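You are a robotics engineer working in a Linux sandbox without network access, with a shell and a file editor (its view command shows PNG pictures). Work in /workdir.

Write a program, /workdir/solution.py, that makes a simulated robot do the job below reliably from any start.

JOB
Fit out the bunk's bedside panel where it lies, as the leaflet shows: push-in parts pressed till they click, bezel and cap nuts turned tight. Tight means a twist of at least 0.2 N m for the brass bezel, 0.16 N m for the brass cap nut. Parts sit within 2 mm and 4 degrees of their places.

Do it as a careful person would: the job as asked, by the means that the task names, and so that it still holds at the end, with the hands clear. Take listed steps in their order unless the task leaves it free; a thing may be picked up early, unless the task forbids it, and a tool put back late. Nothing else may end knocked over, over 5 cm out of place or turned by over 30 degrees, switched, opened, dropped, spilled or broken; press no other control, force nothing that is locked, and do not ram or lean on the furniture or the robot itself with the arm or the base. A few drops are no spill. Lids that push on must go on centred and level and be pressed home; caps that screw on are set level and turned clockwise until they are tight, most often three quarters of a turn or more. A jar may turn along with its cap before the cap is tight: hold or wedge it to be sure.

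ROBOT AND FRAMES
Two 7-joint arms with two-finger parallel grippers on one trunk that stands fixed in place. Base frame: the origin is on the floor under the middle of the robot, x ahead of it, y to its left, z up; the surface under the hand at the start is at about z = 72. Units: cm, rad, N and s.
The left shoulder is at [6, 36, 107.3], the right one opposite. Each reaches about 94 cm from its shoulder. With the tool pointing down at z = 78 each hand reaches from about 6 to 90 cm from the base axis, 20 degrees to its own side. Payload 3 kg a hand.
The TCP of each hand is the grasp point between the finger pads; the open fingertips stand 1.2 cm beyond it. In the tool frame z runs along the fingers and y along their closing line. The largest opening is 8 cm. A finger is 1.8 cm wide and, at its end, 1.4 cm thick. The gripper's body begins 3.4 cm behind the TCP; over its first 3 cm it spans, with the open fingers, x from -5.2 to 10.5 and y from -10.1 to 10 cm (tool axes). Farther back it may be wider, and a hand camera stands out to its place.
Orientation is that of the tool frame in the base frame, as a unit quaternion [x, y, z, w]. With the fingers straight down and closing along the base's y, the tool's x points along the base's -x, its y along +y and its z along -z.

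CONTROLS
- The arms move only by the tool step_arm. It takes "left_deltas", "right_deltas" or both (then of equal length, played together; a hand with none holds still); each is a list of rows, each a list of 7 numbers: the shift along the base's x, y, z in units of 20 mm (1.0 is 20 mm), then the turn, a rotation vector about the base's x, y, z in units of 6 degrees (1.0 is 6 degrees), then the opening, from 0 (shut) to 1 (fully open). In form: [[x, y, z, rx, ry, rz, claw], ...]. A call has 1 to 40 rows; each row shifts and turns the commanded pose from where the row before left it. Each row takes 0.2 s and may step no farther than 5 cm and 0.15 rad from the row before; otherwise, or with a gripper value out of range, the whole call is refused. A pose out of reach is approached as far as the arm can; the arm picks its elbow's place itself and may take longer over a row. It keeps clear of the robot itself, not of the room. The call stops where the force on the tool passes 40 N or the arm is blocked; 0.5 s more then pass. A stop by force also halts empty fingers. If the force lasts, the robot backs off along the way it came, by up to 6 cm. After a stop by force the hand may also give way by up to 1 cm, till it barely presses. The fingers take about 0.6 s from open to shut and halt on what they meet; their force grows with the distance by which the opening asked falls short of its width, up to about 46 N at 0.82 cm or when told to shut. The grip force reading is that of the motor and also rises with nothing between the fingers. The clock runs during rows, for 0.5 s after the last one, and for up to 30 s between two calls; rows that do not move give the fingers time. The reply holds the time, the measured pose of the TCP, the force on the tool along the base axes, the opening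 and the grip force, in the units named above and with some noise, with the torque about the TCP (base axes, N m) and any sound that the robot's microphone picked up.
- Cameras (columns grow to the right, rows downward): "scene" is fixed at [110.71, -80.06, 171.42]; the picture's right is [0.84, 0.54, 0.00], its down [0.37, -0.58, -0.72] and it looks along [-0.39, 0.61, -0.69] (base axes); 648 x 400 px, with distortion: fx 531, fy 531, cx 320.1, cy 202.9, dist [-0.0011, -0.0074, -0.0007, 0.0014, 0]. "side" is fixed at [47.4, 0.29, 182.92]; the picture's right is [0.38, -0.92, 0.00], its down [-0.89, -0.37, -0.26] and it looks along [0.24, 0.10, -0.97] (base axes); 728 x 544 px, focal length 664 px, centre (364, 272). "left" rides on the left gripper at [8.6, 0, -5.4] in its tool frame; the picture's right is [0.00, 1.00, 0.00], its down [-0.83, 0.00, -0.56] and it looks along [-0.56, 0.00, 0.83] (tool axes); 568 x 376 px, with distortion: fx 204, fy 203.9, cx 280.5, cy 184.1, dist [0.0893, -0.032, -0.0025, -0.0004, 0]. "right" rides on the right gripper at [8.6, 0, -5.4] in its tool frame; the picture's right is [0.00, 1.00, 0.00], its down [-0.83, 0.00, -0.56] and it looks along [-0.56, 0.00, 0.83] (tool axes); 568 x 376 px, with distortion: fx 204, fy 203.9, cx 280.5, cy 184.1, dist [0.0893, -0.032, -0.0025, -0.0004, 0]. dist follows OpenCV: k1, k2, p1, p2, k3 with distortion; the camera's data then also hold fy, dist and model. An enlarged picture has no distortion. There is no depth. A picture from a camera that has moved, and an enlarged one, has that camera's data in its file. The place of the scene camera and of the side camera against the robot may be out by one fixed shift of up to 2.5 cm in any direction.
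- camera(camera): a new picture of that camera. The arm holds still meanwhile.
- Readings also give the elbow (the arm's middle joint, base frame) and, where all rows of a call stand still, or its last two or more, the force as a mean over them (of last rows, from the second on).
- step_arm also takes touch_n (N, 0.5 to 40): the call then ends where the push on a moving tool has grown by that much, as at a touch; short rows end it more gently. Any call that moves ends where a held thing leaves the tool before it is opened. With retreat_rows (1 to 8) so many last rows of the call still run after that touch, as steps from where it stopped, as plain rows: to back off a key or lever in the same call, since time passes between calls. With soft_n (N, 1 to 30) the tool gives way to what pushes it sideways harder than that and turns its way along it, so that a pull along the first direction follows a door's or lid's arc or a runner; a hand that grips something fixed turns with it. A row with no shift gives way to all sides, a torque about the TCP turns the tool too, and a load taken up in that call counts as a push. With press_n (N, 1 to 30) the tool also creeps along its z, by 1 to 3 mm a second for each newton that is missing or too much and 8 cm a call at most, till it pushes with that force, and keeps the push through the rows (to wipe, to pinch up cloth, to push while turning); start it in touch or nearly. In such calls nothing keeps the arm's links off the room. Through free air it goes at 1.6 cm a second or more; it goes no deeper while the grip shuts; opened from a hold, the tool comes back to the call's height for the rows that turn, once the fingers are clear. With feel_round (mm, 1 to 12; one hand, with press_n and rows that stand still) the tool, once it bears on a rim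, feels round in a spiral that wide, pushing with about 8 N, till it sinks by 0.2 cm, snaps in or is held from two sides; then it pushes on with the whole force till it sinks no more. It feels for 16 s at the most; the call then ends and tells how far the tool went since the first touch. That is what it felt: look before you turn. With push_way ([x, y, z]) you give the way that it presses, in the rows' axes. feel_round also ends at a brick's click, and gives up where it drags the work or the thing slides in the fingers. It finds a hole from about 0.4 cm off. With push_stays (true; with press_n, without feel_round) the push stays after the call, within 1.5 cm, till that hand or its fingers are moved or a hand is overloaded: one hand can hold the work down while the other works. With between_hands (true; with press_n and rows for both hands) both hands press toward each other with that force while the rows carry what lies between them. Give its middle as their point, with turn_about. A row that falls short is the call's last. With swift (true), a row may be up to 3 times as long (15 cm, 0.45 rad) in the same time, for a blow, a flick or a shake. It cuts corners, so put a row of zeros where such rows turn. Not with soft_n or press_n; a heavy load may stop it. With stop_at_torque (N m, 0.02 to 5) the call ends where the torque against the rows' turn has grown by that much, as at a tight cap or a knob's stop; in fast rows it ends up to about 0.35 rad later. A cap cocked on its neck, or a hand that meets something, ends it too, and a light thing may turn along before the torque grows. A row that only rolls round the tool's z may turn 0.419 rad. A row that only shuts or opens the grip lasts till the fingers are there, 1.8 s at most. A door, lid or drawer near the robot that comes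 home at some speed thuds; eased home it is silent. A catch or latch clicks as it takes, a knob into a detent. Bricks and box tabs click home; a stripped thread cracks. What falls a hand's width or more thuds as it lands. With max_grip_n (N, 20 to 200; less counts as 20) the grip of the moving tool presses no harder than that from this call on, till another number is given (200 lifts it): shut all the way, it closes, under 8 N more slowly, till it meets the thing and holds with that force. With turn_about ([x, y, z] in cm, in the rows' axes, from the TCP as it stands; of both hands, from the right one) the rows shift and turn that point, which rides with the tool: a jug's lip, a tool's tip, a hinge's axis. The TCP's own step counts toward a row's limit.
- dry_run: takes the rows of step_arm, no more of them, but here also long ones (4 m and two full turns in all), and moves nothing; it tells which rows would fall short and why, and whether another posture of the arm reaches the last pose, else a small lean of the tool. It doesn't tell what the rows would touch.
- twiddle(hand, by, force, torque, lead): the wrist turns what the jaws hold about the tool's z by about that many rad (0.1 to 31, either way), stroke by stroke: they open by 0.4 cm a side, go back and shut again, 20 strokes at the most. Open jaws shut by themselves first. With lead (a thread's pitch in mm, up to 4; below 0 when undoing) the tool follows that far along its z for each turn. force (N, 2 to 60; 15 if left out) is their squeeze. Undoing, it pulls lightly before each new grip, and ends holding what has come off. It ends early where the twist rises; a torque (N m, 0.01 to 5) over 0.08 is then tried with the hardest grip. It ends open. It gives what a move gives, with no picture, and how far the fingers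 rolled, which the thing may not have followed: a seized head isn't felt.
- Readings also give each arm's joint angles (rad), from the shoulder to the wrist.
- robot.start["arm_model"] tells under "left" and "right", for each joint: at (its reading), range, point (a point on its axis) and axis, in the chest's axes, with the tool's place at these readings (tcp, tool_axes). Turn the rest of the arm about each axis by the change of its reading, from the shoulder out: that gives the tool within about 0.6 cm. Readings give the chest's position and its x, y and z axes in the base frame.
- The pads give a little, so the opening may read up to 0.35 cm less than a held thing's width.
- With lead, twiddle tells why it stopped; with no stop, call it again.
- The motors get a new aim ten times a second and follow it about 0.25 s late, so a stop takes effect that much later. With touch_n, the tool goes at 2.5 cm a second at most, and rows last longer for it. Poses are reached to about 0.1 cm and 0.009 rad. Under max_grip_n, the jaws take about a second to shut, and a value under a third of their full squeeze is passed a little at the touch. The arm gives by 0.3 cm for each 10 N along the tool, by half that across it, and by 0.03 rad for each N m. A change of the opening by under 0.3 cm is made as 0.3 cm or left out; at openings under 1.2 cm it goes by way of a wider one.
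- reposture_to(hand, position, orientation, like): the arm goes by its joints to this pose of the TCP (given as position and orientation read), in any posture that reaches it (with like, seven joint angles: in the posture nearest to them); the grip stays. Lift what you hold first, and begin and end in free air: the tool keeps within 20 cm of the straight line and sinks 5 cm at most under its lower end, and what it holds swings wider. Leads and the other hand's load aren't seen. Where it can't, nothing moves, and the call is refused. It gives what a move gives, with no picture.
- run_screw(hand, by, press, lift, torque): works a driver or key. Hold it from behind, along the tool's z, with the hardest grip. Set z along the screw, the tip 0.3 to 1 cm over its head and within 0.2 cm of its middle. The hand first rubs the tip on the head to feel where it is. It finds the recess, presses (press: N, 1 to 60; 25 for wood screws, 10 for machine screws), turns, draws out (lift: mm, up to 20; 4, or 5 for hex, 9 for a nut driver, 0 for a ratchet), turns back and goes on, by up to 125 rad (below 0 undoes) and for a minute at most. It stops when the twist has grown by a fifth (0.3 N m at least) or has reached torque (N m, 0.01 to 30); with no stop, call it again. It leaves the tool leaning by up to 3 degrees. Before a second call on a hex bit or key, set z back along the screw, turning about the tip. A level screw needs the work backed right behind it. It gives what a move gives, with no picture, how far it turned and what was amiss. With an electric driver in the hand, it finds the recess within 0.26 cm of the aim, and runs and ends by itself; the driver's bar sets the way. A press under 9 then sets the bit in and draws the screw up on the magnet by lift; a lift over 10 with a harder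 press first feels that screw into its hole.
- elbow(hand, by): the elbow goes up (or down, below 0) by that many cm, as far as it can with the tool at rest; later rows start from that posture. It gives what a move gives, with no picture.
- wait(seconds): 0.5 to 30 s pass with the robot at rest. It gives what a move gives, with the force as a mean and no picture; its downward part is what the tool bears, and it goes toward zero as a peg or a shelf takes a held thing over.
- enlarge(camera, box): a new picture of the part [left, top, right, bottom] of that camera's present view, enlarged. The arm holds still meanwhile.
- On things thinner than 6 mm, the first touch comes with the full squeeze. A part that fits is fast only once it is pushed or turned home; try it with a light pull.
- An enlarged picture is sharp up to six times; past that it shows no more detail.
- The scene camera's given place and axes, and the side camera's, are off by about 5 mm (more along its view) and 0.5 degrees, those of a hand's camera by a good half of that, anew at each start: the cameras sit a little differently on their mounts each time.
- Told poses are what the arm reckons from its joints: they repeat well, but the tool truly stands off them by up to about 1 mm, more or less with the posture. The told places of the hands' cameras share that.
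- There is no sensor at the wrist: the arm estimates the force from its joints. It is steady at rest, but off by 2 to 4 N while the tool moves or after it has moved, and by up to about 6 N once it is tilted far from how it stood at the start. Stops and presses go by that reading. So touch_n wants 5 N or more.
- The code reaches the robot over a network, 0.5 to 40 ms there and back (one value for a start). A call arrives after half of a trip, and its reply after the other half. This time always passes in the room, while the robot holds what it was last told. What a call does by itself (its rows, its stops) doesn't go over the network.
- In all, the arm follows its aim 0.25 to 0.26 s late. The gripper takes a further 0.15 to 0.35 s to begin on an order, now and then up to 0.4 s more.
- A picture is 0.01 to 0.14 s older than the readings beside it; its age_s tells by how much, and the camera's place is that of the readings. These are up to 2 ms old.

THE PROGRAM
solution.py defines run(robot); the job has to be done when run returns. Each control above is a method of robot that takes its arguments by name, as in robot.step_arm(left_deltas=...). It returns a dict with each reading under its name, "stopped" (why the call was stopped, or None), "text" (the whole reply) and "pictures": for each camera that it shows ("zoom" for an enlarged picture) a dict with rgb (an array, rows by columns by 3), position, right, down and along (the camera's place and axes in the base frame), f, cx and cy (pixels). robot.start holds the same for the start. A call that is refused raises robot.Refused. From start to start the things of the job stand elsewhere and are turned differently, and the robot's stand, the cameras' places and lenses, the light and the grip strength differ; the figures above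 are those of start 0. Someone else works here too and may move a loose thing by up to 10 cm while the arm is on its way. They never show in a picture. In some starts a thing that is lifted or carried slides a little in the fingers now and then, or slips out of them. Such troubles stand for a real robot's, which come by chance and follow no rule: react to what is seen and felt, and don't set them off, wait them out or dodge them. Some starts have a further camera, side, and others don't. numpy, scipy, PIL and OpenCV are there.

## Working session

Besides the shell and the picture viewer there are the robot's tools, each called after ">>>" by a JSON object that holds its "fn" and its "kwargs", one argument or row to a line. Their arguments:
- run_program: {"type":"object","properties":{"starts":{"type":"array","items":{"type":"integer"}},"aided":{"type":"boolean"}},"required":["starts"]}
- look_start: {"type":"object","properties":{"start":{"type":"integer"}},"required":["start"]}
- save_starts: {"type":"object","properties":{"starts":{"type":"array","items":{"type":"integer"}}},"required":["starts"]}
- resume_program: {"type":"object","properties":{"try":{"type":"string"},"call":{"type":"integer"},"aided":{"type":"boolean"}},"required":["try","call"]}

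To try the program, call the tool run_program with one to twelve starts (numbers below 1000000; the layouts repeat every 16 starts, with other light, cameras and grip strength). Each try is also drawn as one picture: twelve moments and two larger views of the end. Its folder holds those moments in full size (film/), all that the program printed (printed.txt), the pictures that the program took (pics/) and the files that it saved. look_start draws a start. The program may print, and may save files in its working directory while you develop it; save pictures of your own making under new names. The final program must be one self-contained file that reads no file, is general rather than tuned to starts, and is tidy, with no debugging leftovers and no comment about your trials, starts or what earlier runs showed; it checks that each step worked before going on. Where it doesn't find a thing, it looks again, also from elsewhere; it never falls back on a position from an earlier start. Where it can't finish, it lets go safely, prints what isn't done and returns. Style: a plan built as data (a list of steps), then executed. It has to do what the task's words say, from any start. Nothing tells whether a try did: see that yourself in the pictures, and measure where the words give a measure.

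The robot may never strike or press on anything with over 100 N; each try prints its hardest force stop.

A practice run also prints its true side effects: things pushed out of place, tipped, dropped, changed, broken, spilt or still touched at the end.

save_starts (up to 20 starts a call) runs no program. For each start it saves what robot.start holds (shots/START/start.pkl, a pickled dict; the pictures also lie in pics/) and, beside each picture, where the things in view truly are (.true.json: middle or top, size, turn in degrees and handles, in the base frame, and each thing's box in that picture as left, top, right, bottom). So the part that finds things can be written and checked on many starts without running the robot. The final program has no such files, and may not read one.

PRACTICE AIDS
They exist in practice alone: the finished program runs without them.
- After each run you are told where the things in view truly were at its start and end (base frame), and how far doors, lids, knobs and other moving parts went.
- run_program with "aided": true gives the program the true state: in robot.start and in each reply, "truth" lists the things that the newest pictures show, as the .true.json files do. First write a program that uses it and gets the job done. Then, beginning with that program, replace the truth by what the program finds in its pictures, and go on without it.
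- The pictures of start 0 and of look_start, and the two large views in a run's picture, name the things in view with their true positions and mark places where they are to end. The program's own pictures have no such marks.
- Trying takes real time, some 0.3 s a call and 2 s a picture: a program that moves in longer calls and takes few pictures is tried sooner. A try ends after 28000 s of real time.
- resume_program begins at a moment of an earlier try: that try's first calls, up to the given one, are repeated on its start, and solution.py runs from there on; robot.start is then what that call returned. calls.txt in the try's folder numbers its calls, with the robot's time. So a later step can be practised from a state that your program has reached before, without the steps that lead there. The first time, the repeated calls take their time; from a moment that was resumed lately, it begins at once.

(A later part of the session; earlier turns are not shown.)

```bash
cd /workdir; cat src/f_planner.py
```

```text
# -------------------------------------------------------- room for the hand

def ring(r, z):
    return np.array([turn(Z, a) @ (r, 0, z) for a in range(0, 360, 30)])


FINGER_POINTS = np.vstack([grid([-0.9, 0, 0.9], [0, 0.72, 1.45], [1.2]),
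                           grid([-0.9, 0.9], [0, 0.72, 1.45], [0.3, -0.6]),
                           grid([-1.1, 0, 1.1], [2.05], [-1.4]), grid([-1.2, 0, 1.2], [1.2, 2.0, 2.7], [-2.3])])
BODY_POINTS = np.vstack([grid([-2, 0, 2], spread(-10, 10, 1.7), [-3.45]),
                         grid([-2.2, 2.2], spread(-10, 10, 2), [-7, -10.5]),
                         grid([-5.2, -3.6], [-1.5, 0, 1.5], [-4.2, -6.3, -8.5]),
                         *[grid([x], [-1.3, 0, 1.3], [z]) for x, z in ((9.64, -4.7), (7.56, -6.1), (11.04, -6.77))],
                         [(4.5, 0, -8.3), (6.5, 0, -7.3)], ring(4.7, -11), ring(4.7, -14), ring(4.7, -17)])
CELL, MAP_CORNER, MAP_CELLS = 0.1, np.array([30.0, -85.0]), np.array([1000, 1700])


def finger_points(tools, widths, gaps):
    """Points around the room that the fingers sweep between a width and a wider gap."""
    half = np.where(FINGER_POINTS[:, 1] > 0.3, np.reshape(gaps, (-1, 1)), np.reshape(widths, (-1, 1))) / 2
    one = FINGER_POINTS + half[..., None] * Y
    return apply(tools, np.concatenate([one, one * [1, -1, 1]], 1))


def cells_of(P):
    return np.clip(np.rint((P[..., :2] - MAP_CORNER) / CELL).astype(int), 0, MAP_CELLS - 1)


@cache
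def tops_of(shape, packed_pose):
    """The cells that a shape covers and its height over each."""
    body = Body("", shape, "", np.frombuffer(packed_pose).reshape(4, 4))
    cells = cells_of(apply(body.pose, shape.corners))
    rows, columns = (np.arange(low, high + 1) for low, high in zip(cells.min(0), cells.max(0)))
    spots = grid(rows, columns, [0]) * CELL + [*MAP_CORNER, 150]
    tops = 150 - body.cast(spots, np.tile(-Z, (len(spots), 1)))
    return np.ix_(rows, columns), tops.reshape(len(rows), len(columns))


class Heights:
    """How high things stand over each spot, with narrow and wide margins around them."""

    def __init__(self, world, but=(), coming=()):
        self.floor = world.table_z
        self.exact = np.full(MAP_CELLS, self.floor, np.float32)
        for body in [*world.bodies(but), *coming]:
            window, tops = tops_of(body.shape, body.pose.tobytes())
            self.exact[window] = np.maximum(self.exact[window], tops)
        self.tight, self.roomy, self.wide = (cv2.dilate(self.exact, np.ones((n, n), np.uint8)) for n in (3, 15, 81))

    @staticmethod
    def over(tops, P):
        cells = cells_of(P)
        return P[..., 2] - tops[cells[..., 0], cells[..., 1]]

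    def room(self, arm, tools, widths, gaps):
        """How far each tool could sink before it comes too near to something, and what crowding costs."""
        fingers, body = finger_points(tools, widths, gaps), apply(tools, BODY_POINTS)
        tips = self.over(self.tight, fingers).min(1)
        hand = np.minimum(self.over(self.roomy, body).min(1),
                          self.over(self.wide, arm.posture(tools).housing).min(1) - 5.6)
        beside = self.over(self.roomy, fingers).min(1) < np.minimum(tips, 0.3) - 0.1
        crowding = 0.8 * beside + 0.5 * np.clip((0.3 - tips) / 0.2, 0, 1) + 2 * np.clip((0.8 - hand) / 0.55, 0, 1)
        return np.minimum(tips - 0.1, hand - 0.25), crowding

    def hidden(self, tools, spot):
        """Whether something stands between the hand's camera and a spot."""
        eyes = apply(tools, MOUNT[:3, 3])[:, None]
        return self.over(self.tight, spot + spread(0.15, 0.9, 0.07)[:, None] * (eyes - spot)).min(1) < 0

    def cruise(self, arm, way):
        """The height at which the TCP has to go for the hand and what it holds to clear all along a way."""
        tools = np.array(way)
        points = [finger_points(tools, 0, OPEN), finger_points(tools, 0, arm.opening), apply(tools, BODY_POINTS)]
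        if arm.held:
            points.append(apply(tools @ arm.grip, arm.held.shape.hull))
        P = np.concatenate(points, 1)
        near = cv2.dilate(self.roomy, np.ones((21, 21), np.uint8))
        room = np.minimum(self.over(near, P).min(1) - 1.2, P[..., 2].min(1) - self.floor - 4.3)
        return np.where(room < 0, tools[:, 2, 3] - room, 0).max()


# ------------------------------------------------------------------- grasps

@dataclass
class Grasps:
    tools: np.ndarray   # in the part's frame
    widths: np.ndarray
    gaps: np.ndarray    # the opening with which the fingers come and go
    costs: np.ndarray


class Contact:
    """How the pads of many tools meet a shape when they close on it from a gap."""

    def __init__(self, shape, tools, gap=OPEN, spacing=0.3):
        pad = grid(spread(-0.85, 0.85, spacing), [0], spread(-0.55, 1.15, spacing))
        lines = np.repeat(tools[:, :3, 1], len(pad), 0)
        depths = [shape.cast(apply(tools, pad + side * gap / 2 * Y).reshape(-1, 3), -side * lines) for side in (1, -1)]
        faces = gap / 2 - np.minimum(depths, 99).reshape(2, len(tools), len(pad))
        outer = faces.max(2)
        touches = faces > outer[..., None] - 0.06
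        spots = (touches[..., None] * pad).sum(2) / touches.sum(2)[..., None]
        radii = touches * norm(pad - spots[:, :, None])
        self.tools, self.widths = tools.copy(), outer.sum(0)
        self.tools[:, :3, 3] += tools[:, :3, 1] * (outer[0] - outer[1])[:, None] / 2
        self.spot, self.skew = spots.mean(0), norm(spots[0] - spots[1])
        self.span, self.moment = radii.max(2).min(0), radii.mean(2).min(0)
        self.hull = apply(np.linalg.inv(self.tools), shape.hull)

    @property
    def sound(self):
        """Whether the pads have a hold and no other part of the hand is in the way."""
        hull = self.hull
        by_finger = hull * [1, 0, 1] + (np.abs(hull) - self.widths[:, None, None] / 2) * Y
        clear = (PALM.distance(hull).min(1) > 0.25) & (norm(hull - MOUNT[:3, 3]).min(1) > 3.0)
        for link, T in FINGER[1:]:
            clear &= link.distance(apply(inv(T), by_finger)).min(1) > 0
        return clear & (self.widths > 0.4) & (self.widths < OPEN - 0.7) & (self.span > 0.22)

    @property
    def costs(self):
        return 0.5 / (0.25 + self.span) + 0.05 / (0.03 + self.moment) + abs(self.spot[:, 0])


def pinch_grasps(shape, axis, points, web=None):
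    """The grasps that close along one axis of a shape, from all round that axis."""
    tools = np.array([pose(p, np.array([np.cross(y, z), y, z]).T) for p in points for y in (axis, -axis)
                      for z in (turn(axis, a) @ np.roll(axis, 1) for a in range(0, 360, 15))])
    contact = Contact(shape, tools, 2.0 if web else OPEN)
    tools, widths, sound = contact.tools, contact.widths, contact.sound & (contact.skew < 0.1)
    gaps = np.minimum(widths + web if web else np.full(len(tools), np.ptp(shape.hull @ axis) + 1.0), OPEN)
    if web:
        sound &= shape.distance(finger_points(tools, gaps, gaps)).min(1) > 0
    lever = norm(np.cross(shape.middle - apply(tools, contact.spot[:, None])[:, 0], tools[:, :3, 1]))
    out_of_sight = np.maximum(contact.hull[..., 0].max(1) - 8.5, 0)
    costs = contact.costs + 0.15 * lever + 0.6 * out_of_sight + 3.0 * bool(web)
    return [values[sound] for values in (tools, widths, gaps, costs)]


@cache
def grasps_of(kind):
    pinches = [pinch_grasps(kind.shape, *pinch) for pinch in kind.pinches]
    return Grasps(*(np.concatenate(values) for values in zip(*pinches)))


def rough_grasps(part, arms, heights):
    """Grasps for a part at the end of the reach or in a corner: on whatever edges and faces the pads can meet."""
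    arm = min(arms, key=lambda arm: norm(arm.shoulder - part.middle))
    points, tools = apply(part.pose, part.shape.hull), []
    far = norm(arm.shoulder - part.middle) > 85
    bearings = heading(part.middle - arm.shoulder) + (spread(-60, 60, 6) if far else spread(-180, 174, 6))
    for bearing, lean, side in itertools.product(bearings, spread(0, 45, 4) if far else (0, 15, 30), (1, -1)):
        own = points @ turn(Z, bearing)
        (near, right, low), (beyond, left, top) = own.min(0), own.max(0)
        if left - right < OPEN - 0.5:
            spots = grid(spread(near, beyond, max(0.35, (beyond - near) / 14)), [(left + right) / 2],
                         spread(low + 1.4, top + 1.1, 0.3)) @ turn(Z, bearing).T
            tools += [pointing(p, bearing + 90 - 90 * side, side * lean) for p in spots]
    tools = np.reshape(tools, (-1, 4, 4))
    tools = tools[np.isfinite(arm.posture(tools).cost)]
    tools = tools[::len(tools) // 12000 + 1]
    extents = np.ptp(tools[:, :3, 1] @ points.T, axis=1)
    tools = tools[heights.room(arm, tools, extents, extents + 1)[0] > 0]
    contact = Contact(part.shape, inv(part.pose) @ tools[::len(tools) // 2500 + 1], spacing=0.15)
    extents = np.ptp(contact.hull[..., 1], axis=1)
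    short, skew = 1 - contact.widths / extents, contact.skew / extents
    sound = contact.sound & (short < 0.06) & (skew < 0.4)
    costs = contact.costs + 30 * short + 3 * skew + 0.3 * abs(contact.hull[..., 0].mean(1))
    best = np.argsort(np.where(sound, costs, np.inf))[:min(sound.sum(), 500)]
    return Grasps(contact.tools[best], contact.widths[best], np.minimum(extents[best] + 1, OPEN), costs[best])


# ---------------------------------------------------------- planning a move

SPINS = np.array([placed(yaw=yaw) for yaw in range(0, 360, 15)])
SPOTS = np.vstack([grid([-9.0, -1.5, 9.0], [-16, -8, 0.5, 8, 16], [0]),
                   grid([-14, -6], [-38, -29, 29, 38], [-PANEL_HEIGHT])])
MOVE_COST = 4.0


@dataclass
class Place:
    """Where a part lies or can be put."""
    pose: np.ndarray
    cost: float = 0.0
    host: Body = None       # what it goes into
    travel: float = 0.0     # how far it goes into that
    hold: float = 0.0       # how far it has to be in before it may be let go
    step: Step = None       # the step of the plan, if this is its seat

    def poses(self, kind):
        """The poses that all come to the same here."""
        alike = [pose(R=R) for R in kind.alike] if self.step else []
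        return self.pose @ (SPINS if kind.round else np.array([np.eye(4), *alike]))


@dataclass
class Move:
    arm: Arm
    grasp: np.ndarray   # the tool's pose in the part's frame
    width: float
    gap: float
    place: Place
    goal: np.ndarray    # the part's pose there
    cost: float
    rough: bool         # whether the part may turn as the fingers close


class Planner:
    """Finds the cheapest series of moves that brings a part to its seat, with room for what is coming."""

    def __init__(self, world, arms, part, step, coming=()):
        self.world, self.arms, self.part, self.kind = world, arms, part, part.kind
        self.grasps, self.heights = grasps_of(part.kind), Heights(world, [part], coming)
        self.seat = Place(world.panel.pose @ step.seat, 0.0, world.panel, step.travel, step.hold, step)

    def rate(self, place, grasps, heights):
        """For each arm and grasp: what it costs to hold the part so at a place, and the tool's pose for that."""
        step, tools = place.step, place.poses(self.kind)[:, None] @ grasps.tools
        leans = lean_of(tools)
        most = 61 if step is None else 1 if step.how == "screw" else 46
        spare = place.travel - place.hold if step and step.how != "screw" else 0
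        foot = place.pose[:3, 3] + place.travel * Z if place.host else apply(place.pose, self.kind.shape.middle)
        costs = np.full((len(self.arms), *leans.shape), np.inf)
        for a, arm in enumerate(self.arms):
            k, g = np.nonzero((leans < most) & (abs(tools[..., 2, 1]) < 0.2))
            strain = arm.posture(tools[k, g]).cost
            k, g, strain = (values[np.isfinite(strain)] for values in (k, g, strain))
            if len(k):
                room, crowding = heights.room(arm, tools[k, g], grasps.widths[g], grasps.gaps[g])
                blind = heights.hidden(pose((place.travel + 2) * Z) @ tools[k, g], foot + 0.3 * Z)
                sight = np.array([leans[k, g], np.maximum(-tools[k, g, 2, 0], 0), blind]).T @ (
                    (0.17, 4, 3) if step else (0.015, 0.5, 1.5))
                short = (room < 0) * (1 - 0.5 * room)
                costs[a, k, g] = np.where(room < -spare, np.inf, strain + crowding + sight + short)
        return costs.min(1), tools[costs.argmin(1), np.arange(len(grasps.tools))]

    def stations(self, rests):
        """The places where the part can be put down to be gripped anew."""
        kind, heights, places = self.kind, self.heights, []
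        for rest, spot in itertools.product(rests, SPOTS):
            hull = apply(rest, kind.shape.hull)
            feet, on_end = hull[hull[:, 2] < 0.06], abs(rest[2, 2]) > 0.9
            steady = np.ptp(feet[:, :2], axis=0).max() > 0.4 * hull[:, 2].max()
            for yaw in [] if not steady else [0] if kind.round and on_end else range(0, 360, 30):
                T = self.world.panel.pose @ placed(*spot, yaw)
                borne = (np.abs(heights.over(heights.exact, apply(T, feet))) < 0.1).mean() > 0.95
                if borne and heights.over(heights.roomy, apply(T, hull)).min() > -0.05 and self.on_table(T, hull):
                    places.append(Place(T @ rest, 1.5 * (kind.round and not on_end)))
        if self.part.name == "peg":
            block = self.world.block
            places += [Place(block.pose @ placed(0, y, 0.4), 0.0, block, 1.4, 1.2) for y in (-2.4, 2.4)]
        return places

    def on_table(self, T, hull):
        return apply(inv(self.world.panel.pose) @ T, hull)[:, 0].min() > -18.5

    def routes(self, rests):
        """Places to go to, each with the least cost of the moves that are still needed from there."""
        places = [self.seat, *self.stations(rests)]
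        holds = np.array([self.rate(place, self.grasps, self.heights)[0] for place in places])
        costs, onward = [place.cost for place in places], np.r_[0, np.full(len(places) - 1, np.inf)]
        for _ in range(4):
            ends = (holds + (onward + costs)[:, None, None]).min(0) + self.grasps.costs + MOVE_COST
            onward[1:] = (holds[1:] + ends).min((1, 2))
        return sorted(((cost, place) for cost, place in zip(onward + costs, places) if np.isfinite(cost)),
                      key=lambda route: route[0])

    def can_grip(self):
        return np.isfinite(self.rate(Place(self.part.pose), self.grasps, self.heights)[0]).any()

    def best_move(self, routes, grasps, heights):
        part, best = self.part, None
        picks, pick_tools = self.rate(Place(part.pose), grasps, heights)
        for tool in part.failures:
            picks += 3.0 * (np.abs(pick_tools - tool).max((2, 3)) < 0.3)
        picks += grasps.costs + MOVE_COST
        for onward, place in routes:
            if onward + picks.min() >= (best.cost if best else np.inf):
                break
            holds, tools = self.rate(place, grasps, self.heights)
            a, g = np.unravel_index((picks + holds).argmin(), picks.shape)
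            cost, grasp = picks[a, g] + holds[a, g] + onward, inv(part.pose) @ pick_tools[a, g]
            if cost < (best.cost if best else np.inf):
                best = Move(self.arms[a], grasp, grasps.widths[g], grasps.gaps[g], place, tools[a, g] @ inv(grasp),
                            cost, grasps is not self.grasps)
        return best

    def somewhere(self, move, grasp):
        """A move that puts the part down from the grip in which it is held."""
        grasps = Grasps(grasp[None], np.array([move.width]), np.array([move.gap]), np.zeros(1))
        a, moves = self.arms.index(move.arm), []
        for place in self.stations(self.kind.rests):
            holds, tools = self.rate(place, grasps, self.heights)
            cost = holds[a, 0] + place.cost + 0.05 * norm(place.pose[:3, 3] - self.part.middle)
            if np.isfinite(cost) and not place.host:
                moves.append(Move(move.arm, grasp, move.width, move.gap, place, tools[a, 0] @ inv(grasp), cost, True))
        return min(moves, key=lambda move: move.cost, default=None)

    def plan(self, aside=False):
        """The move to make next, or None if the part cannot be brought to its seat."""
        kind, up = self.kind, self.part.pose[2, :3]
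        heights = Heights(self.world, [self.part]) if aside else self.heights
        direct = None if aside else self.best_move([(0, self.seat)], self.grasps, heights)
        if direct and direct.cost < 9.5:
            return direct

        def as_it_lies(T):
            return T[2, :3] @ up > 0.9 or kind.round and abs(T[2, 2] - up[2]) < 0.2

        for rests in ([rest for rest in kind.rests if rest[2, 2] > 0.99 or as_it_lies(rest)], kind.rests):
            routes = [(cost, place) for cost, place in self.routes(rests) if not (aside and place.step)]
            move = self.best_move(routes, self.grasps, heights)
            if routes and (move is None or move.arm.posture(self.part.pose @ move.grasp).slack < 0.5):
                rough = rough_grasps(self.part, self.arms, heights)
                level = [(cost, place) for cost, place in routes if not place.host and as_it_lies(place.pose)]
                moves = [move, self.best_move(level, rough, heights) if len(rough.tools) else None]
                move = min(filter(None, moves), key=lambda move: move.cost, default=None)
            if move:
                return move
        return None
```

```bash
cd /workdir; cat src/h_hands.py src/i_fitting.py; cat dev/hooks.py dev/r_x1.py dev/build.sh dev/lg.sh dev/show.py
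```

```text
# ---------------------------------------------------- taking up and carrying

class Hands(Bench):
    """Takes parts up, brings them over their places and lets them go."""

    def sight(self, arm, part, shift, degrees):
        """Corrects the pose of a lying part from close by, and makes sure that it lies the way it was thought to."""
        view = arm.zoom(apply(part.pose, part.shape.corners), 2 * shift + 0.4)
        others = self.world.bodies([part])
        fit = settle_lying([view], part, others, shift, degrees)
        part.pose = fit.move @ part.pose
        if fit.quality < 0.35 or Scan(view, self.world, [part]).shows(part) is False:
            raise Trouble(f"the {part.name} is not where it was")
        if part.kind.mistakes:
            middle = pose(part.shape.middle)
            poses = [part.pose @ middle @ pose(R=R) @ inv(middle) for R in part.kind.mistakes]
            fits = [settle_lying([view], part.at(T), others, 0.06, 0.5) for T in poses]
            part.doubts += np.array([other.evidence - fit.evidence for other in fits]) / view.scale(part.middle)
            log('      doubts', part.doubts)
            if part.doubts.max() > 1.0:
                likelier = part.doubts.argmax()
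                part.pose, part.doubts = fits[likelier].move @ poses[likelier], 0.0
                return False
        return True

    def pick(self, part, move):
        """Takes a part up; gives False if it turns out to lie another way."""
        arm = move.arm
        self.travel(arm, raised(part.pose @ move.grasp, 7), OPEN)
        if not self.sight(arm, part, 0.25, 3.0):
            return False
        tool = part.pose @ move.grasp
        above = min(depth_below(part, tool, move.gap), 4.5)
        self.reach(arm, raised(tool, above + 0.7), move.gap)
        if not self.sight(arm, part, 0.08, 1.0):
            return False
        tool = part.pose @ move.grasp
        self.reach(arm, raised(tool, above + 0.3))
        part.failures.append(tool)
        arm.go(tool, stride=0.8, touch_n=10)
        if norm(arm.pose[:3, 3] - tool[:3, 3]) > 0.15:
            arm.go(tool, touch_n=10)
        off = apply(inv(tool), arm.pose[:3, 3])
        if norm(off) > 0.3:
            raise Trouble(f"the fingers met something beside the {part.name}")
        arm.stay(4, 0.0)
        if not -0.5 < arm.opening - move.width < 0.3:
            raise Trouble(f"the {part.name} was not gripped")
        arm.held, arm.grip = part, shifted(inv(move.grasp), off * [-1, 0, -1])
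        self.reach(arm, raised(arm.pose, 2.5))
        part.failures.pop()
        return True

    def check_grip(self, arm, view):
        """Corrects the pose of the held part in the hand, in which it may have slid."""
        part, others = arm.held, self.world.bodies([arm.held])
        firm, slid = (Fitter([view], [part], others, arm.pose @ pose(0.5 * Z), twist_spread(*sigma)).best()
                      for sigma in (((0.08, 0.04, 0.06), (0.4, 0.6, 0.4)), ((0.3, 0.04, 0.3), (0.5, 7, 0.5))))
        fit = slid if slid.evidence > firm.evidence + 0.08 * firm.length else firm
        if fit.quality < 0.3:
            raise Trouble(f"the {part.name} does not sit in the fingers as it should")
        part.pose = fit.move @ part.pose
        arm.grip = inv(arm.pose) @ part.pose

    def check_place(self, view, host, spot, doubt, since=np.eye(4)):
        """The motion that takes a host, with the parts fitted to it, to where a view shows it near a spot."""
        world = self.world
        hosts = [host] + [part for part in world.parts if part.fitted and host is world.panel]
        sigma = twist_spread((doubt, doubt, 0.01), (0.02, 0.02, 0.3))
        seen = [body.at(since @ body.pose) for body in hosts]
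        return Fitter([view], seen, world.bodies(hosts), pose(spot), sigma).best().move @ since

    def line_up(self, arm, move):
        """Brings the held part just over its hole, by pictures that show both; gives the part's goal."""
        part, place, correction = arm.held, move.place, np.eye(4)
        self.travel(arm, raised(move.goal, place.travel + 2.5) @ inv(arm.grip))
        for height, doubt in ((0.6, 0.15), (0.3, 0.06)):
            corners = [apply(T, part.shape.corners) for T in (part.pose, raised(move.goal, place.travel - 1))]
            view = arm.zoom(np.vstack(corners), 0.7)
            self.check_grip(arm, view)
            correction = self.check_place(view, place.host, move.goal[:3, 3], doubt, correction)
            self.reach(arm, raised(correction @ move.goal, place.travel + height) @ inv(arm.grip))
        return correction @ move.goal

    def let_go(self, arm, gap):
        """Opens the fingers and draws them off straight up."""
        part, arm.held = arm.held, None
        arm.stay(3, gap)
        self.reach(arm, raised(arm.pose, depth_below(part, arm.pose, gap) + 1.2))

    def put_down(self, arm, move):
        """Sets the held part on a level surface."""
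        part = arm.held
        self.travel(arm, raised(move.goal, 1.5) @ inv(arm.grip))
        if not move.rough:
            self.check_grip(arm, arm.zoom(apply(part.pose, part.shape.corners), 0.9))
        tool = move.goal @ inv(arm.grip)
        self.reach(arm, raised(tool, 0.7))
        arm.go(raised(tool, -0.2), stride=0.3, touch_n=7)
        if arm.pose[2, 3] > tool[2, 3] + 0.15:
            arm.go(raised(tool, -0.1), stride=0.3, touch_n=7)
        part.pose = shifted(move.goal, (part.middle - apply(move.goal, part.shape.middle)) * [1, 1, 0])
        arm.grip = inv(arm.pose) @ part.pose
        self.let_go(arm, move.gap)


def depth_below(part, tool, gap):
    """How far the fingertips reach down past the top of a part."""
    return max(apply(part.pose, part.shape.hull)[:, 2].max() - finger_points(tool[None], 0, gap)[0, :, 2].min(), 0)


# ------------------------------------------------------------------ fitting

STRAIGHT_DOWN = {"push_way": [0, 0, -1], "soft_n": 3}


def clicked(reply):
    return any("snap" in line or "click" in line for line in reply["text"].split("\n") if line.startswith("heard"))


class Assembly(Hands):
    """Puts parts into their seats."""

    def enter(self, arm, move):
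        """Lowers the held part into its hole with a light touch; gives the room that the hand has at the end."""
        place, part = move.place, arm.held
        for _ in range(3):
            tool = self.line_up(arm, move) @ inv(arm.grip)
            (room,), _ = Heights(self.world, [part]).room(arm, tool[None], move.width, move.width)
            if place.travel + room < place.hold - 0.25:
                raise Trouble(f"the {part.name} cannot be put in with this grip")

            def inside():
                log('      depth', round(tool[2, 3] + place.travel - arm.pose[2, 3], 2), 'of', place.travel, 'room', round(room, 2))
                return arm.pose[2, 3] - tool[2, 3] < place.travel - 0.8 * place.hold

            arm.go(raised(tool, max(-room - 0.1, 0)), stride=0.4, touch_n=8)
            if not inside():
                arm.stay(8, press_n=8, **STRAIGHT_DOWN)
            if not inside():
                arm.stay(4, press_n=10, feel_round=3, push_way=[0, 0, -1])
            if inside():
                return room
            self.ease(arm)
            self.reach(arm, raised(arm.pose, 2))
        raise Trouble(f"the {part.name} did not go into its hole")

    @staticmethod
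    def ease(arm):
        """Takes the push off, so that the arm does not spring when it lets go."""
        return arm.stay(6, press_n=3, **STRAIGHT_DOWN)

    def push(self, arm):
        """Presses straight down until a click is heard, and eases off again."""
        home = False
        for force, rows in ((20, 9), (30, 6)):
            home = home or clicked(arm.stay(rows, press_n=force, **STRAIGHT_DOWN))
        if not home:
            home = clicked(arm.go(raised(arm.pose, -0.45), stride=0.15, rest=3))
        return clicked(self.ease(arm)) or home

    def press_home(self, part, step):
        """Presses a part that stands in its hole with the fingertips."""
        height, opening = step.press
        top, options = apply(self.world.panel.pose @ step.seat, (0, 0, height)), []
        heights = Heights(self.world, [part])
        for arm, yaw, tilt in itertools.product(self.arms, range(0, 360, 30 if part.kind.round else 180), (0, 12, -12)):
            tool = pointing(top + 1.2 * Z, heading(part.pose[:3, 0]) + yaw, tilt)
            (room,), (crowding,) = heights.room(arm, tool[None], opening, opening)
            cost = arm.posture(tool).cost + crowding + 0.2 * abs(tilt) + 20 * max(-room, 0) + 0.5 * arm.parked
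            options.append((cost, arm, tool))
        _, arm, tool = min(options, key=lambda option: option[0])
        self.travel(arm, raised(tool, step.travel + 0.7), opening)
        arm.go(tool, stride=0.4, touch_n=8)
        home = self.push(arm)
        self.reach(arm, raised(tool, step.travel + 1.5))
        return home

    def screw(self, arm, step):
        arm.stay(5, press_n=5, **STRAIGHT_DOWN)
        for _ in range(3):
            reply = arm.call("twiddle", hand=arm.name, by=31, force=20, torque=1.5 * step.torque, lead=step.pitch)
            if "rose to the torque" in reply["text"]:
                return True
        return False

    def fit(self, arm, move):
        """Puts the held part into its seat and makes it fast."""
        part, step = arm.held, move.place.step
        room = self.enter(arm, move)
        if step.how == "screw":
            home = self.screw(arm, step)
        elif step.how == "lay":
            arm.stay(8, press_n=8, **STRAIGHT_DOWN)
            home = self.ease(arm) and True
        else:
            home = room > -0.3 and self.push(arm)
        log('      home', home, 'part in panel', (inv(self.world.panel.pose) @ part.pose)[:3, 3])
        self.let_go(arm, move.gap)
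        part.pose = move.goal
        home = home or step.press and self.press_home(part, step)
        part.fitted = True
        return home

    def next_move(self, step):
        """The part for a step and the move to make with it."""
        options = [(Planner(self.world, self.arms, part, step).plan(), part) for part in self.find(step.part)]
        options = [(move, part) for move, part in options if move]
        if not options:
            raise Trouble(f"there is no way to grip the {step.part}")
        return min(options, key=lambda option: option[0].cost)

    def carry(self, part, move):
        """Makes one move; gives whether the part is home after it."""
        if not self.pick(part, move):
            return False
        if move.place.step:
            log('FITTED', self.fit(move.arm, move))
            return True
        if move.place.host:
            self.enter(move.arm, move)
            move.arm.stay(6, press_n=4, **STRAIGHT_DOWN)
            self.let_go(move.arm, move.gap)
            part.pose = move.goal
        else:
            self.put_down(move.arm, move)
        return False

    def make_room(self, steps):
        """Moves aside the parts of later steps that could not be gripped once the first of these steps is done."""
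        world = self.world
        coming = [Body(step.part, KINDS[step.part].shape, "", world.panel.pose @ step.seat) for step in steps]
        for part in world.loose():
            n = [step.part for step in steps].index(part.name)
            if n and part.pose is not None and norm(part.middle - coming[0].middle) < 28:
                before, after = (Planner(world, self.arms, part, steps[n], coming[:k]) for k in (0, 1))
                if not after.can_grip() and before.can_grip():
                    move = Planner(world, self.arms, part, steps[n], coming[:n]).plan(aside=True)
                    if move:
                        return move, part
        return None

    def recover(self, part, move):
        """Gets the hand free after a trouble, and looks at the part anew."""
        arm = move.arm
        if arm.held and abs(arm.opening - move.width) < 0.6:
            self.reach(arm, raised(arm.pose, 3))
            somewhere = Planner(self.world, self.arms, part, PLAN[self.world.parts.index(part)]).somewhere(move, inv(arm.grip))
            self.put_down(arm, somewhere)
        arm.held = None
        arm.stay(3, max(arm.asked, move.gap))
        self.reach(arm, raised(arm.pose, 8))
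        part.forget()
        arm.stay(2, OPEN)
        self.take_stock(arm.wide())

    def complete(self, steps):
        """Does the first of these steps."""
        for _ in range(12):
            move, part = self.make_room(steps) or self.next_move(steps[0])
            log('MOVE', part.name, describe(move, part))
            try:
                if self.carry(part, move):
                    return
            except Trouble as trouble:
                log('TROUBLE', trouble)
                self.recover(part, move)
        raise Trouble(f"the {steps[0].part} could not be fitted")


# ===== DEV HOOKS =====
import pickle as _pickle, time as _time, os as _os, traceback as _tb
from PIL import Image as _Image
np.set_printoptions(precision=2, suppress=True, linewidth=200)
DEV = dict(n=0, calls=0, bench=None, tag='', verbose=True)
_print = print
_logf = open('log.txt', 'w', buffering=1)
def log(*a): _print(*a, file=_logf)
def print(*a): _print(*a); log(*a)
def _f(T): return f"{T[:3,3]} y{swing_and_yaw(T)[1]:.1f} t{-np.degrees(np.arcsin(np.clip(T[2,0],-1,1))):.1f} r{np.degrees(np.arcsin(np.clip(T[2,1],-1,1))):.1f}"
_call = Arm.call
def _logged(self, control, **k):
    r = _call(self, control, **k); DEV['calls'] += 1
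    opts = {a: b for a, b in k.items() if not a.endswith('deltas')}
    rows = len(k.get(self.name + '_deltas', []))
    extra = [l.replace("the commanded pose now lies on the row's line, as far along as the tool got","").replace("the force on the tool changed by as much as was asked","TOUCH") for l in r["text"].split("\n") if not l.split(":")[0].strip().startswith(("left_", "right_", "chest", "clock", "left joints", "right joints", "stops so far"))]
    log(f"   #{DEV['calls']} {r['clock']:.0f}s {self.name[0]} {control[:4]}{rows} {opts or ''} -> {_f(self.pose)} w{self.opening:.2f} F{self.read('contact_force')} M{self.read('wrist_torque')}", '|'.join(extra)[:420])
    return r
Arm.call = _logged
_picture = Arm.picture
def _saved(self, box):
    v = _picture(self, box); DEV['n'] += 1; DEV['calls'] += 1; v.number = DEV['n']
    name = f"v{DEV['n']:03d}"
    _Image.fromarray(v.rgb).save(name + '.png')
    w = DEV['bench'].world
    _pickle.dump(dict(arm=self.name, focal=v.focal, centre=v.centre, tool=v.tool, opening=self.opening, mount=self.mount, table_rgb=self.table_rgb,
                      held=w.parts.index(self.held) if self.held else None, grip=self.grip, table_z=w.table_z, tag=DEV['tag'],
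                      fixtures={k: getattr(w, k).pose for k in ('panel', 'jig', 'rack', 'block', 'leaflet')},
                      parts=[(p.pose, p.fitted) for p in w.parts], truth=self.readings.get('truth')), open(name + '.pkl', 'wb'))
    log(f"   #{DEV['calls']} {name} {self.name[0]} zoom{v.focal/204:.1f} {DEV['tag']}")
    return v
Arm.picture = _saved
_best = Fitter.best
def _best_logged(self):
    f = _best(self)
    if DEV['verbose']: log(f"      fit {[b.name for b in self.bodies][:2]} views{[getattr(v,'number',0) for v in self.views]} shift{f.twist[:3]} turn{np.degrees(f.twist[3:6])} q{f.quality:.2f} len{f.length:.0f}", f.twist[6:9] if len(f.twist) > 6 else '')
    return f
Fitter.best = _best_logged
_identify = identify
def identify(scan, blob, names):
    DEV['verbose'] = False; t = _time.process_time()
    m = _identify(scan, blob, names); DEV['verbose'] = True
    log(f"      identify {list(HUES)[blob.hue]} {blob.area:.0f} at{blob.middle}:", m and f"{m.name} {apply(m.pose, KINDS[m.name].shape.middle)} up{m.pose[2,:3]} x{heading(m.pose[:3,0]):.0f} z{heading(m.pose[:3,2]):.0f} score{m.score:.1f} cover{m.cover:.2f} q{m.quality:.2f} sight{m.in_sight:.2f} good={m.good}", f"{_time.process_time()-t:.1f}s")
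    return m
_init = Bench.__init__
def _init_logged(self, robot):
    _init(self, robot); DEV['bench'] = self
Bench.__init__ = _init_logged
def dump_state(bench, name):
    w = bench.world
    _pickle.dump(dict(calls=DEV['calls'], n=DEV['n'], table_z=w.table_z, fixtures={k: getattr(w, k).pose for k in ('panel', 'jig', 'rack', 'block', 'leaflet')},
        parts=[(p.pose, p.fitted) for p in w.parts], readings={k: v for k, v in bench.arms[0].readings.items() if k != 'pictures'},
        arms=[{k: getattr(a, k) for k in ('lens', 'told_offset', 'mount', 'table_rgb', 'asked', 'parked', 'shoulder', 'name', 'side')} for a in bench.arms]), open(name + '.state', 'wb'))
    log('STATE', name, 'after call', DEV['calls'])
def load_state(cls, robot, path):
    d = _pickle.load(open(path, 'rb')); b = cls.__new__(cls); b.world = w = World(); b.arms = []; w.table_z = d['table_z']
    DEV.update(calls=d['calls'], n=d['n'], bench=b)
    for k, T in d['fixtures'].items(): getattr(w, k).pose = T
    for p, (T, f) in zip(w.parts, d['parts']): p.pose, p.fitted = T, f
    for a in d['arms']:
        arm = Arm.__new__(Arm); arm.__dict__.update(a, robot=robot, readings=d['readings'], held=None, grip=None); b.arms.append(arm)
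    return b
def list_parts(w):
    for k in ('panel', 'rack', 'block', 'leaflet'): T = getattr(w, k).pose; log('  ', k, T[:3, 3], round(float(heading(T[:3, 0])), 1))
    for p in w.parts: log('  ', p.name, None if p.pose is None else f"{p.middle} up{p.pose[2,:3]} x{heading(p.pose[:3,0]):.0f} z{heading(p.pose[:3,2]):.0f}")
def describe(m,p):
    return f"{m.arm.name[0]} g{m.grasp[:3,3]} w{m.width:.2f} | {_f(p.pose@m.grasp)} -> {'SEAT' if m.place.step else 'block' if m.place.host else 'put'} {_f(m.goal@m.grasp)} cost {m.cost:.1f}{' ROUGH' if m.rough else ''}"
def do_steps(b, first, last=18, look=True):
    for n in range(first, last):
        log('=== STEP', n, PLAN[n].part)
        b.complete(PLAN[n:])
        if look:
            arm=[a for a in b.arms if not a.parked][0]; seat=b.world.panel.pose@PLAN[n].seat
            b.reach(arm,raised(arm.pose,3),OPEN); DEV['tag']='after'; arm.zoom(apply(seat,KINDS[PLAN[n].part].shape.corners),2); DEV['tag']=''
        dump_state(b, f's{n+1}')
def run(robot):
    b = load_state(Assembly, robot, '/workdir/runs/009_start0/two.state'); w=b.world
    w.rack.pose=placed(78.9,38.48,72.02)
    for name, slot in RACK_SLOTS.items(): w.loose(name)[0].pose = w.rack.pose @ slot
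    do_steps(b,2)
#!/bin/bash
# dev build: sources + hooks + a runner
cd /workdir; if [ "$1" == final ]; then cat src/*.py > solution.py; else cat src/*.py dev/hooks.py "$@" > solution.py; fi; python -m py_compile solution.py && rm -rf __pycache__; wc -l solution.py
#!/bin/bash
# compact log of a run: lg.sh run [from-pattern]
grep -v "step[0-9]*  ->.*\] $" /workdir/runs/$1*/log.txt | sed "s/ M\[[^]]*\]//; s/'push_way': \[0, 0, -1\]//; s/  */ /g" | cut -c1-${2:-330}
"""python show.py run cols n n n ... : saved views with the believed world drawn in"""
from lib import *
ims=[]
for a in sys.argv[3:]:
    run,n=(a.split(':') if ':' in a else (sys.argv[1],a)); raw=n.endswith('r'); n=int(n.rstrip('r'))
    v,w=load_view(run,n); ims.append(overlay(v,[] if raw else w.bodies()))
sheet(ims,'/tmp/a.png',int(sys.argv[2]))
```

```bash
cd /workdir; cat dev/lib.py; grep -n "STEP\|MOVE\|TROUBLE\|FITTED\|v06[0-9]\|v07[0-3]\|fit \[" runs/012_start0/log.txt | head -60 | cut -c1-220; cd dev; python show.py 012_start0 2 66 66r 67 67r
```

```text
"""development helpers: load the modules into one namespace, load saved pictures"""
import glob, pickle, json, sys, time
from types import SimpleNamespace
from PIL import Image
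for _f in sorted(glob.glob('/workdir/src/*.py')):
    exec(compile(open(_f).read(), _f, 'exec'), globals())
np.set_printoptions(precision=3, suppress=True, linewidth=170)
YC=[6.5,16.5,6.5,-8.5,6.5,-8.5,-13.5,6.5,1.5,-8.5,-3.5,-3.5,-3.5,-3.5,-3.5,1.5]
def start_of(s): return pickle.load(open(f'/workdir/shots/{s}/start.pkl','rb'))
def fake_arms(s):
    D=start_of(s); out={}
    for h in ('left','right'):
        out[h]=SimpleNamespace(name=h,mount=MOUNT.copy(),opening=8,told_offset=D[h+'_position']-(camera_pose(D['pictures'][h])@inv(MOUNT))[:3,3],white=np.ones(3))
    return out
def old_view(f,arms):
    d=pickle.load(open(f+'.pkl','rb')); d['rgb']=np.array(Image.open(f+'.png').convert('RGB')); a=arms[d['cam']]; a.opening=d[d['cam']+'_w']
    v=View(d,a); v.name=f.split('/')[-1]; return v
def truth_of(s):
    out=[]
    for c in ('scene','side','left','right'):
        try: T=json.load(open(f'/workdir/shots/{s}/pics/000_{c}.true.json'))['things']
        except FileNotFoundError: continue
        for t in T:
            if not any(u['name']==t['name'] and u['centre']==t['centre'] for u in out): out.append(t)
    return out
def true_pose(t):
    k=KINDS[t['name']]; R=turn(Z,t['yaw'])@(turn(Y,-90) if t['tilt']>45 else np.eye(3))
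    z=t['foot_top_z'][0]-(k.shape.hull@R.T)[:,2].min()
    return pose([*(np.array(t['centre'])-R@k.shape.middle)[:2],z],R)
def overlay(view,bodies,others=(),scale=1,text=''):
    im=cv2.resize((255*(view.rgb/255.)**0.75).astype(np.uint8),None,fx=scale,fy=scale)
    for b in bodies:
        e=Edges(view,[b],[o for o in [*others,*bodies] if o is not b])
        if not len(e.points): continue
        uv,n,_=e.project(inv(view.camera)); off,cl=view.seek(uv,n,1.5)
        for u,o,c in zip(uv,off,cl): cv2.circle(im,tuple(np.round((u+.5)*scale-.5).astype(int)),1 if view.scale(b.middle)*scale>20 else 0,(0,255,0) if c>.3 and abs(o)<1.3 else (255,0,0),-1)
    cv2.putText(im,text or getattr(view,'name',''),(3,12),0,0.42,(255,255,0)); return im
def sheet(ims,out,cols=3):
    h,w=ims[0].shape[:2]; ims=[cv2.resize(i,(w,h)) for i in ims]; cols=min(cols,len(ims))
    while len(ims)%cols: ims.append(ims[0]*0)
    Image.fromarray(np.vstack([np.hstack(ims[i:i+cols]) for i in range(0,len(ims),cols)])).save(out)
def load_view(run,n,mount=None):
    """a saved view of a run, with the world as the program believed it then"""
    f=glob.glob(f'/workdir/runs/{run}*/v{n:03d}.pkl')[0]; d=pickle.load(open(f,'rb'))
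    arm=SimpleNamespace(name=d['arm'],mount=d['mount'] if mount is None else mount,opening=d['opening'],told_offset=np.zeros(3),table_rgb=d['table_rgb'],grip=d['grip'])
    cam=d['tool']@MOUNT
    v=View(dict(rgb=np.array(Image.open(f[:-4]+'.png').convert('RGB')),f=d['focal'],cx=d['centre'][0]+.5,cy=d['centre'][1],position=cam[:3,3],right=cam[:3,0],down=cam[:3,1],along=cam[:3,2]),arm)
    v.name=f"{run} v{n} {d['tag']}"; v.d=d; w=World(); w.table_z=d['table_z']
    for k,T in d['fixtures'].items(): getattr(w,k).pose=T
    for p,(T,fit) in zip(w.parts,d['parts']): p.pose,p.fitted=T,fit
    v.held=None if d['held'] is None else w.parts[d['held']]
    if v.held: v.held.pose=v.tool@d['grip']
    return v,w
1:=== STEP 2 rocker insert
2:MOVE rocker insert r g[1.38 0.02 2.69] w2.45 | [87.41 -9.23 74.22] y-174.0 t-26.2 r-0.0 -> put [ 62.95 -10.66  77.36] y-91.8 t-26.2 r-0.2 cost 21.1 ROUGH
6:      fit ['rocker insert'] views[59] shift[-0.08 -0.05  0.03] turn[ 0.03 -0.02 -0.21] q0.87 len1329 
7:      fit ['rocker insert'] views[59] shift[-0.02 -0.    0.03] turn[ 0.02  0.02 -0.01] q0.67 len1462 
10:   #128 v060 r zoom4.8 
11:      fit ['rocker insert'] views[60] shift[0.01 0.01 0.01] turn[ 0.04 -0.    0.01] q0.96 len1443 
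12:      fit ['rocker insert'] views[60] shift[-0.02 -0.    0.  ] turn[ 0.03 -0.02 -0.01] q0.67 len1740 
25:MOVE rocker insert r g[0.9 0.  1.8] w2.40 | [63.07 -9.8  76.88] y90.0 t30.0 r0.0 -> put [ 63.41 -10.26  76.98] y-60.0 t-60.0 r0.0 cost 12.9
28:   #142 v061 r zoom4.8 
29:      fit ['rocker insert'] views[61] shift[-0.06  0.07  0.04] turn[ 0.03  0.04 -1.38] q0.85 len1669 
30:      fit ['rocker insert'] views[61] shift[-0.   -0.02  0.01] turn[-0.02  0.03  0.02] q0.80 len1454 
33:   #144 v062 r zoom5.5 
34:      fit ['rocker insert'] views[62] shift[ 0.03 -0.01  0.02] turn[-0.03  0.07 -0.04] q0.76 len2257 
35:      fit ['rocker insert'] views[62] shift[-0.   -0.02 -0.  ] turn[0.01 0.01 0.  ] q0.61 len2243 
44:   #152 v063 r zoom4.5 
45:      fit ['rocker insert'] views[63] shift[0.05 0.01 0.05] turn[ 0.12  0.13 -0.04] q0.79 len1937 
46:      fit ['rocker insert'] views[63] shift[0.05 0.01 0.05] turn[ 0.14  0.15 -0.04] q0.79 len1936 
51:MOVE rocker insert l g[ 0.   -0.45  3.3 ] w1.60 | [62.56 -9.71 78.48] y30.0 t0.0 r0.0 -> SEAT [77.01  0.54 77.23] y-0.0 t-0.0 r0.0 cost 6.3
54:   #159 v064 l zoom5.9 
55:      fit ['rocker insert'] views[64] shift[-0.05  0.05  0.04] turn[ 0.    0.05 -0.14] q0.72 len1357 
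56:      fit ['rocker insert'] views[64] shift[-0.   -0.    0.03] turn[-0.    0.02 -0.01] q0.72 len1383 
59:   #161 v065 l zoom4.8 
60:      fit ['rocker insert'] views[65] shift[-0.   -0.03 -0.  ] turn[ 0.03 -0.04  0.05] q0.72 len1511 
61:      fit ['rocker insert'] views[65] shift[0.01 0.   0.02] turn[-0.05  0.11  0.01] q0.65 len1386 
68:   #167 v066 l zoom3.0 
69:      fit ['rocker insert'] views[66] shift[-0.   -0.02 -0.02] turn[ 0.09  0.25 -0.  ] q0.54 len773 
70:      fit ['rocker insert'] views[66] shift[ 0.04  0.   -0.26] turn[ 0.12  5.53 -0.11] q0.61 len840 
71:      fit ['panel', 'mounting frame'] views[66] shift[ 0.21 -0.11  0.  ] turn[-0.    0.    0.06] q0.88 len2284 
73:   #169 v067 l zoom3.2 
74:      fit ['rocker insert'] views[67] shift[0.01 0.02 0.03] turn[ 0.05 -0.21 -0.06] q0.59 len901 
75:      fit ['rocker insert'] views[67] shift[-0.    0.01  0.05] turn[ 0.12 -0.52 -0.11] q0.59 len888 
76:      fit ['panel', 'mounting frame'] views[67] shift[0.   0.01 0.  ] turn[-0.    0.   -0.09] q0.81 len2272 
87:   #177 v068 l zoom2.9 
88:      fit ['rocker insert'] views[68] shift[-0.16  0.01 -0.07] turn[-0.08 -0.41  0.06] q0.54 len784 
89:      fit ['rocker insert'] views[68] shift[-0.01  0.01  0.1 ] turn[ -0.02 -10.63   0.05] q0.61 len741 
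90:      fit ['panel', 'mounting frame'] views[68] shift[ 0.17  0.05 -0.  ] turn[-0.    0.    0.02] q0.86 len2954 
92:   #179 v069 l zoom3.2 
93:      fit ['rocker insert'] views[69] shift[-0.01  0.   -0.  ] turn[-0.02 -0.1  -0.01] q0.55 len880 
94:      fit ['rocker insert'] views[69] shift[0.13 0.01 0.19] turn[  0.04 -10.4   -0.06] q0.63 len837 
95:      fit ['panel', 'mounting frame'] views[69] shift[0.04 0.01 0.  ] turn[-0.    0.   -0.04] q0.83 len2238 
106:   #187 v070 l zoom2.9 
107:      fit ['rocker insert'] views[70] shift[-0.04 -0.02 -0.01] turn[ 0.02 -0.73  0.  ] q0.54 len783 
108:      fit ['rocker insert'] views[70] shift[ 0.05 -0.02  0.14] turn[ 0.09 -7.91 -0.03] q0.58 len730 
109:      fit ['panel', 'mounting frame'] views[70] shift[-0.02  0.06 -0.  ] turn[-0.    0.    0.02] q0.87 len2398 
111:   #189 v071 l zoom3.2 
112:      fit ['rocker insert'] views[71] shift[ 0.02  0.01 -0.  ] turn[ 0.03  0.06 -0.04] q0.54 len890 
113:      fit ['rocker insert'] views[71] shift[ 0.02  0.   -0.01] turn[ 0.07  0.05 -0.04] q0.55 len891 
114:      fit ['panel', 'mounting frame'] views[71] shift[ 0.02 -0.03  0.  ] turn[-0.  0. -0.] q0.79 len1819 
124:TROUBLE the rocker insert did not go into its hole
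135:   #206 v072 l zoom1.0 
136:   #207 v073 l zoom6.2 
```

View /tmp/a.png

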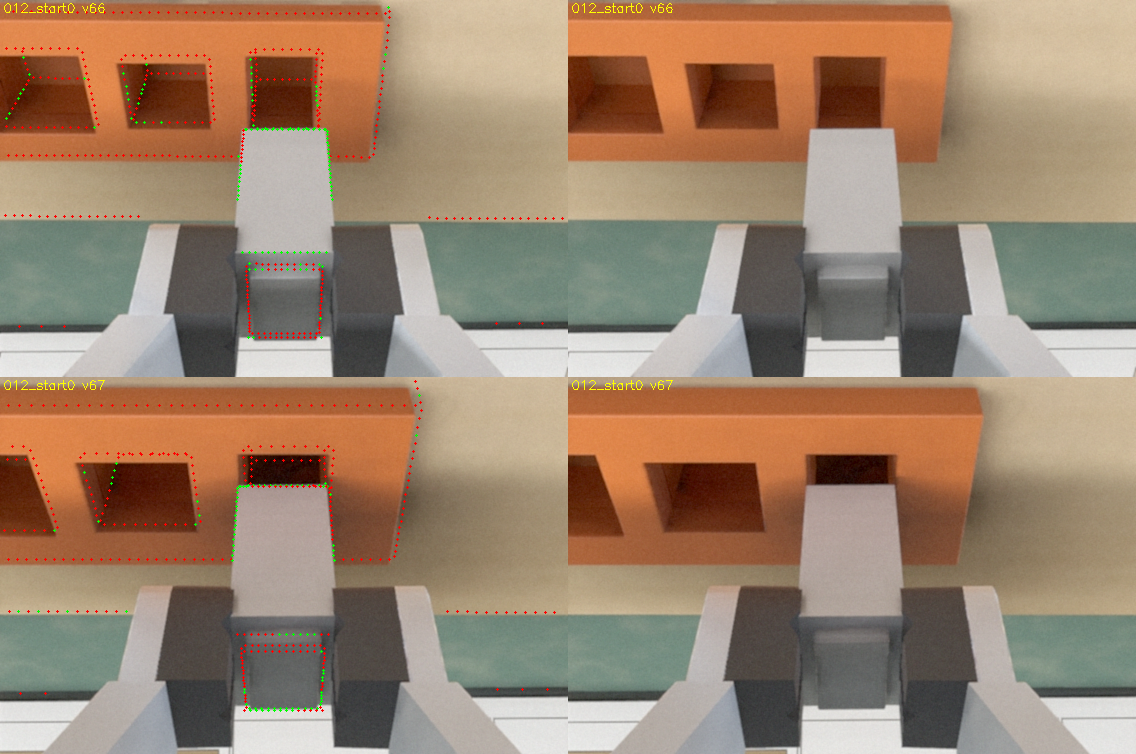

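```bash
cd /workdir/dev; python show.py 012_start0 3 60r 61r 62r 63r 64r 65r 60 62 63
```

```text
(no output)
```

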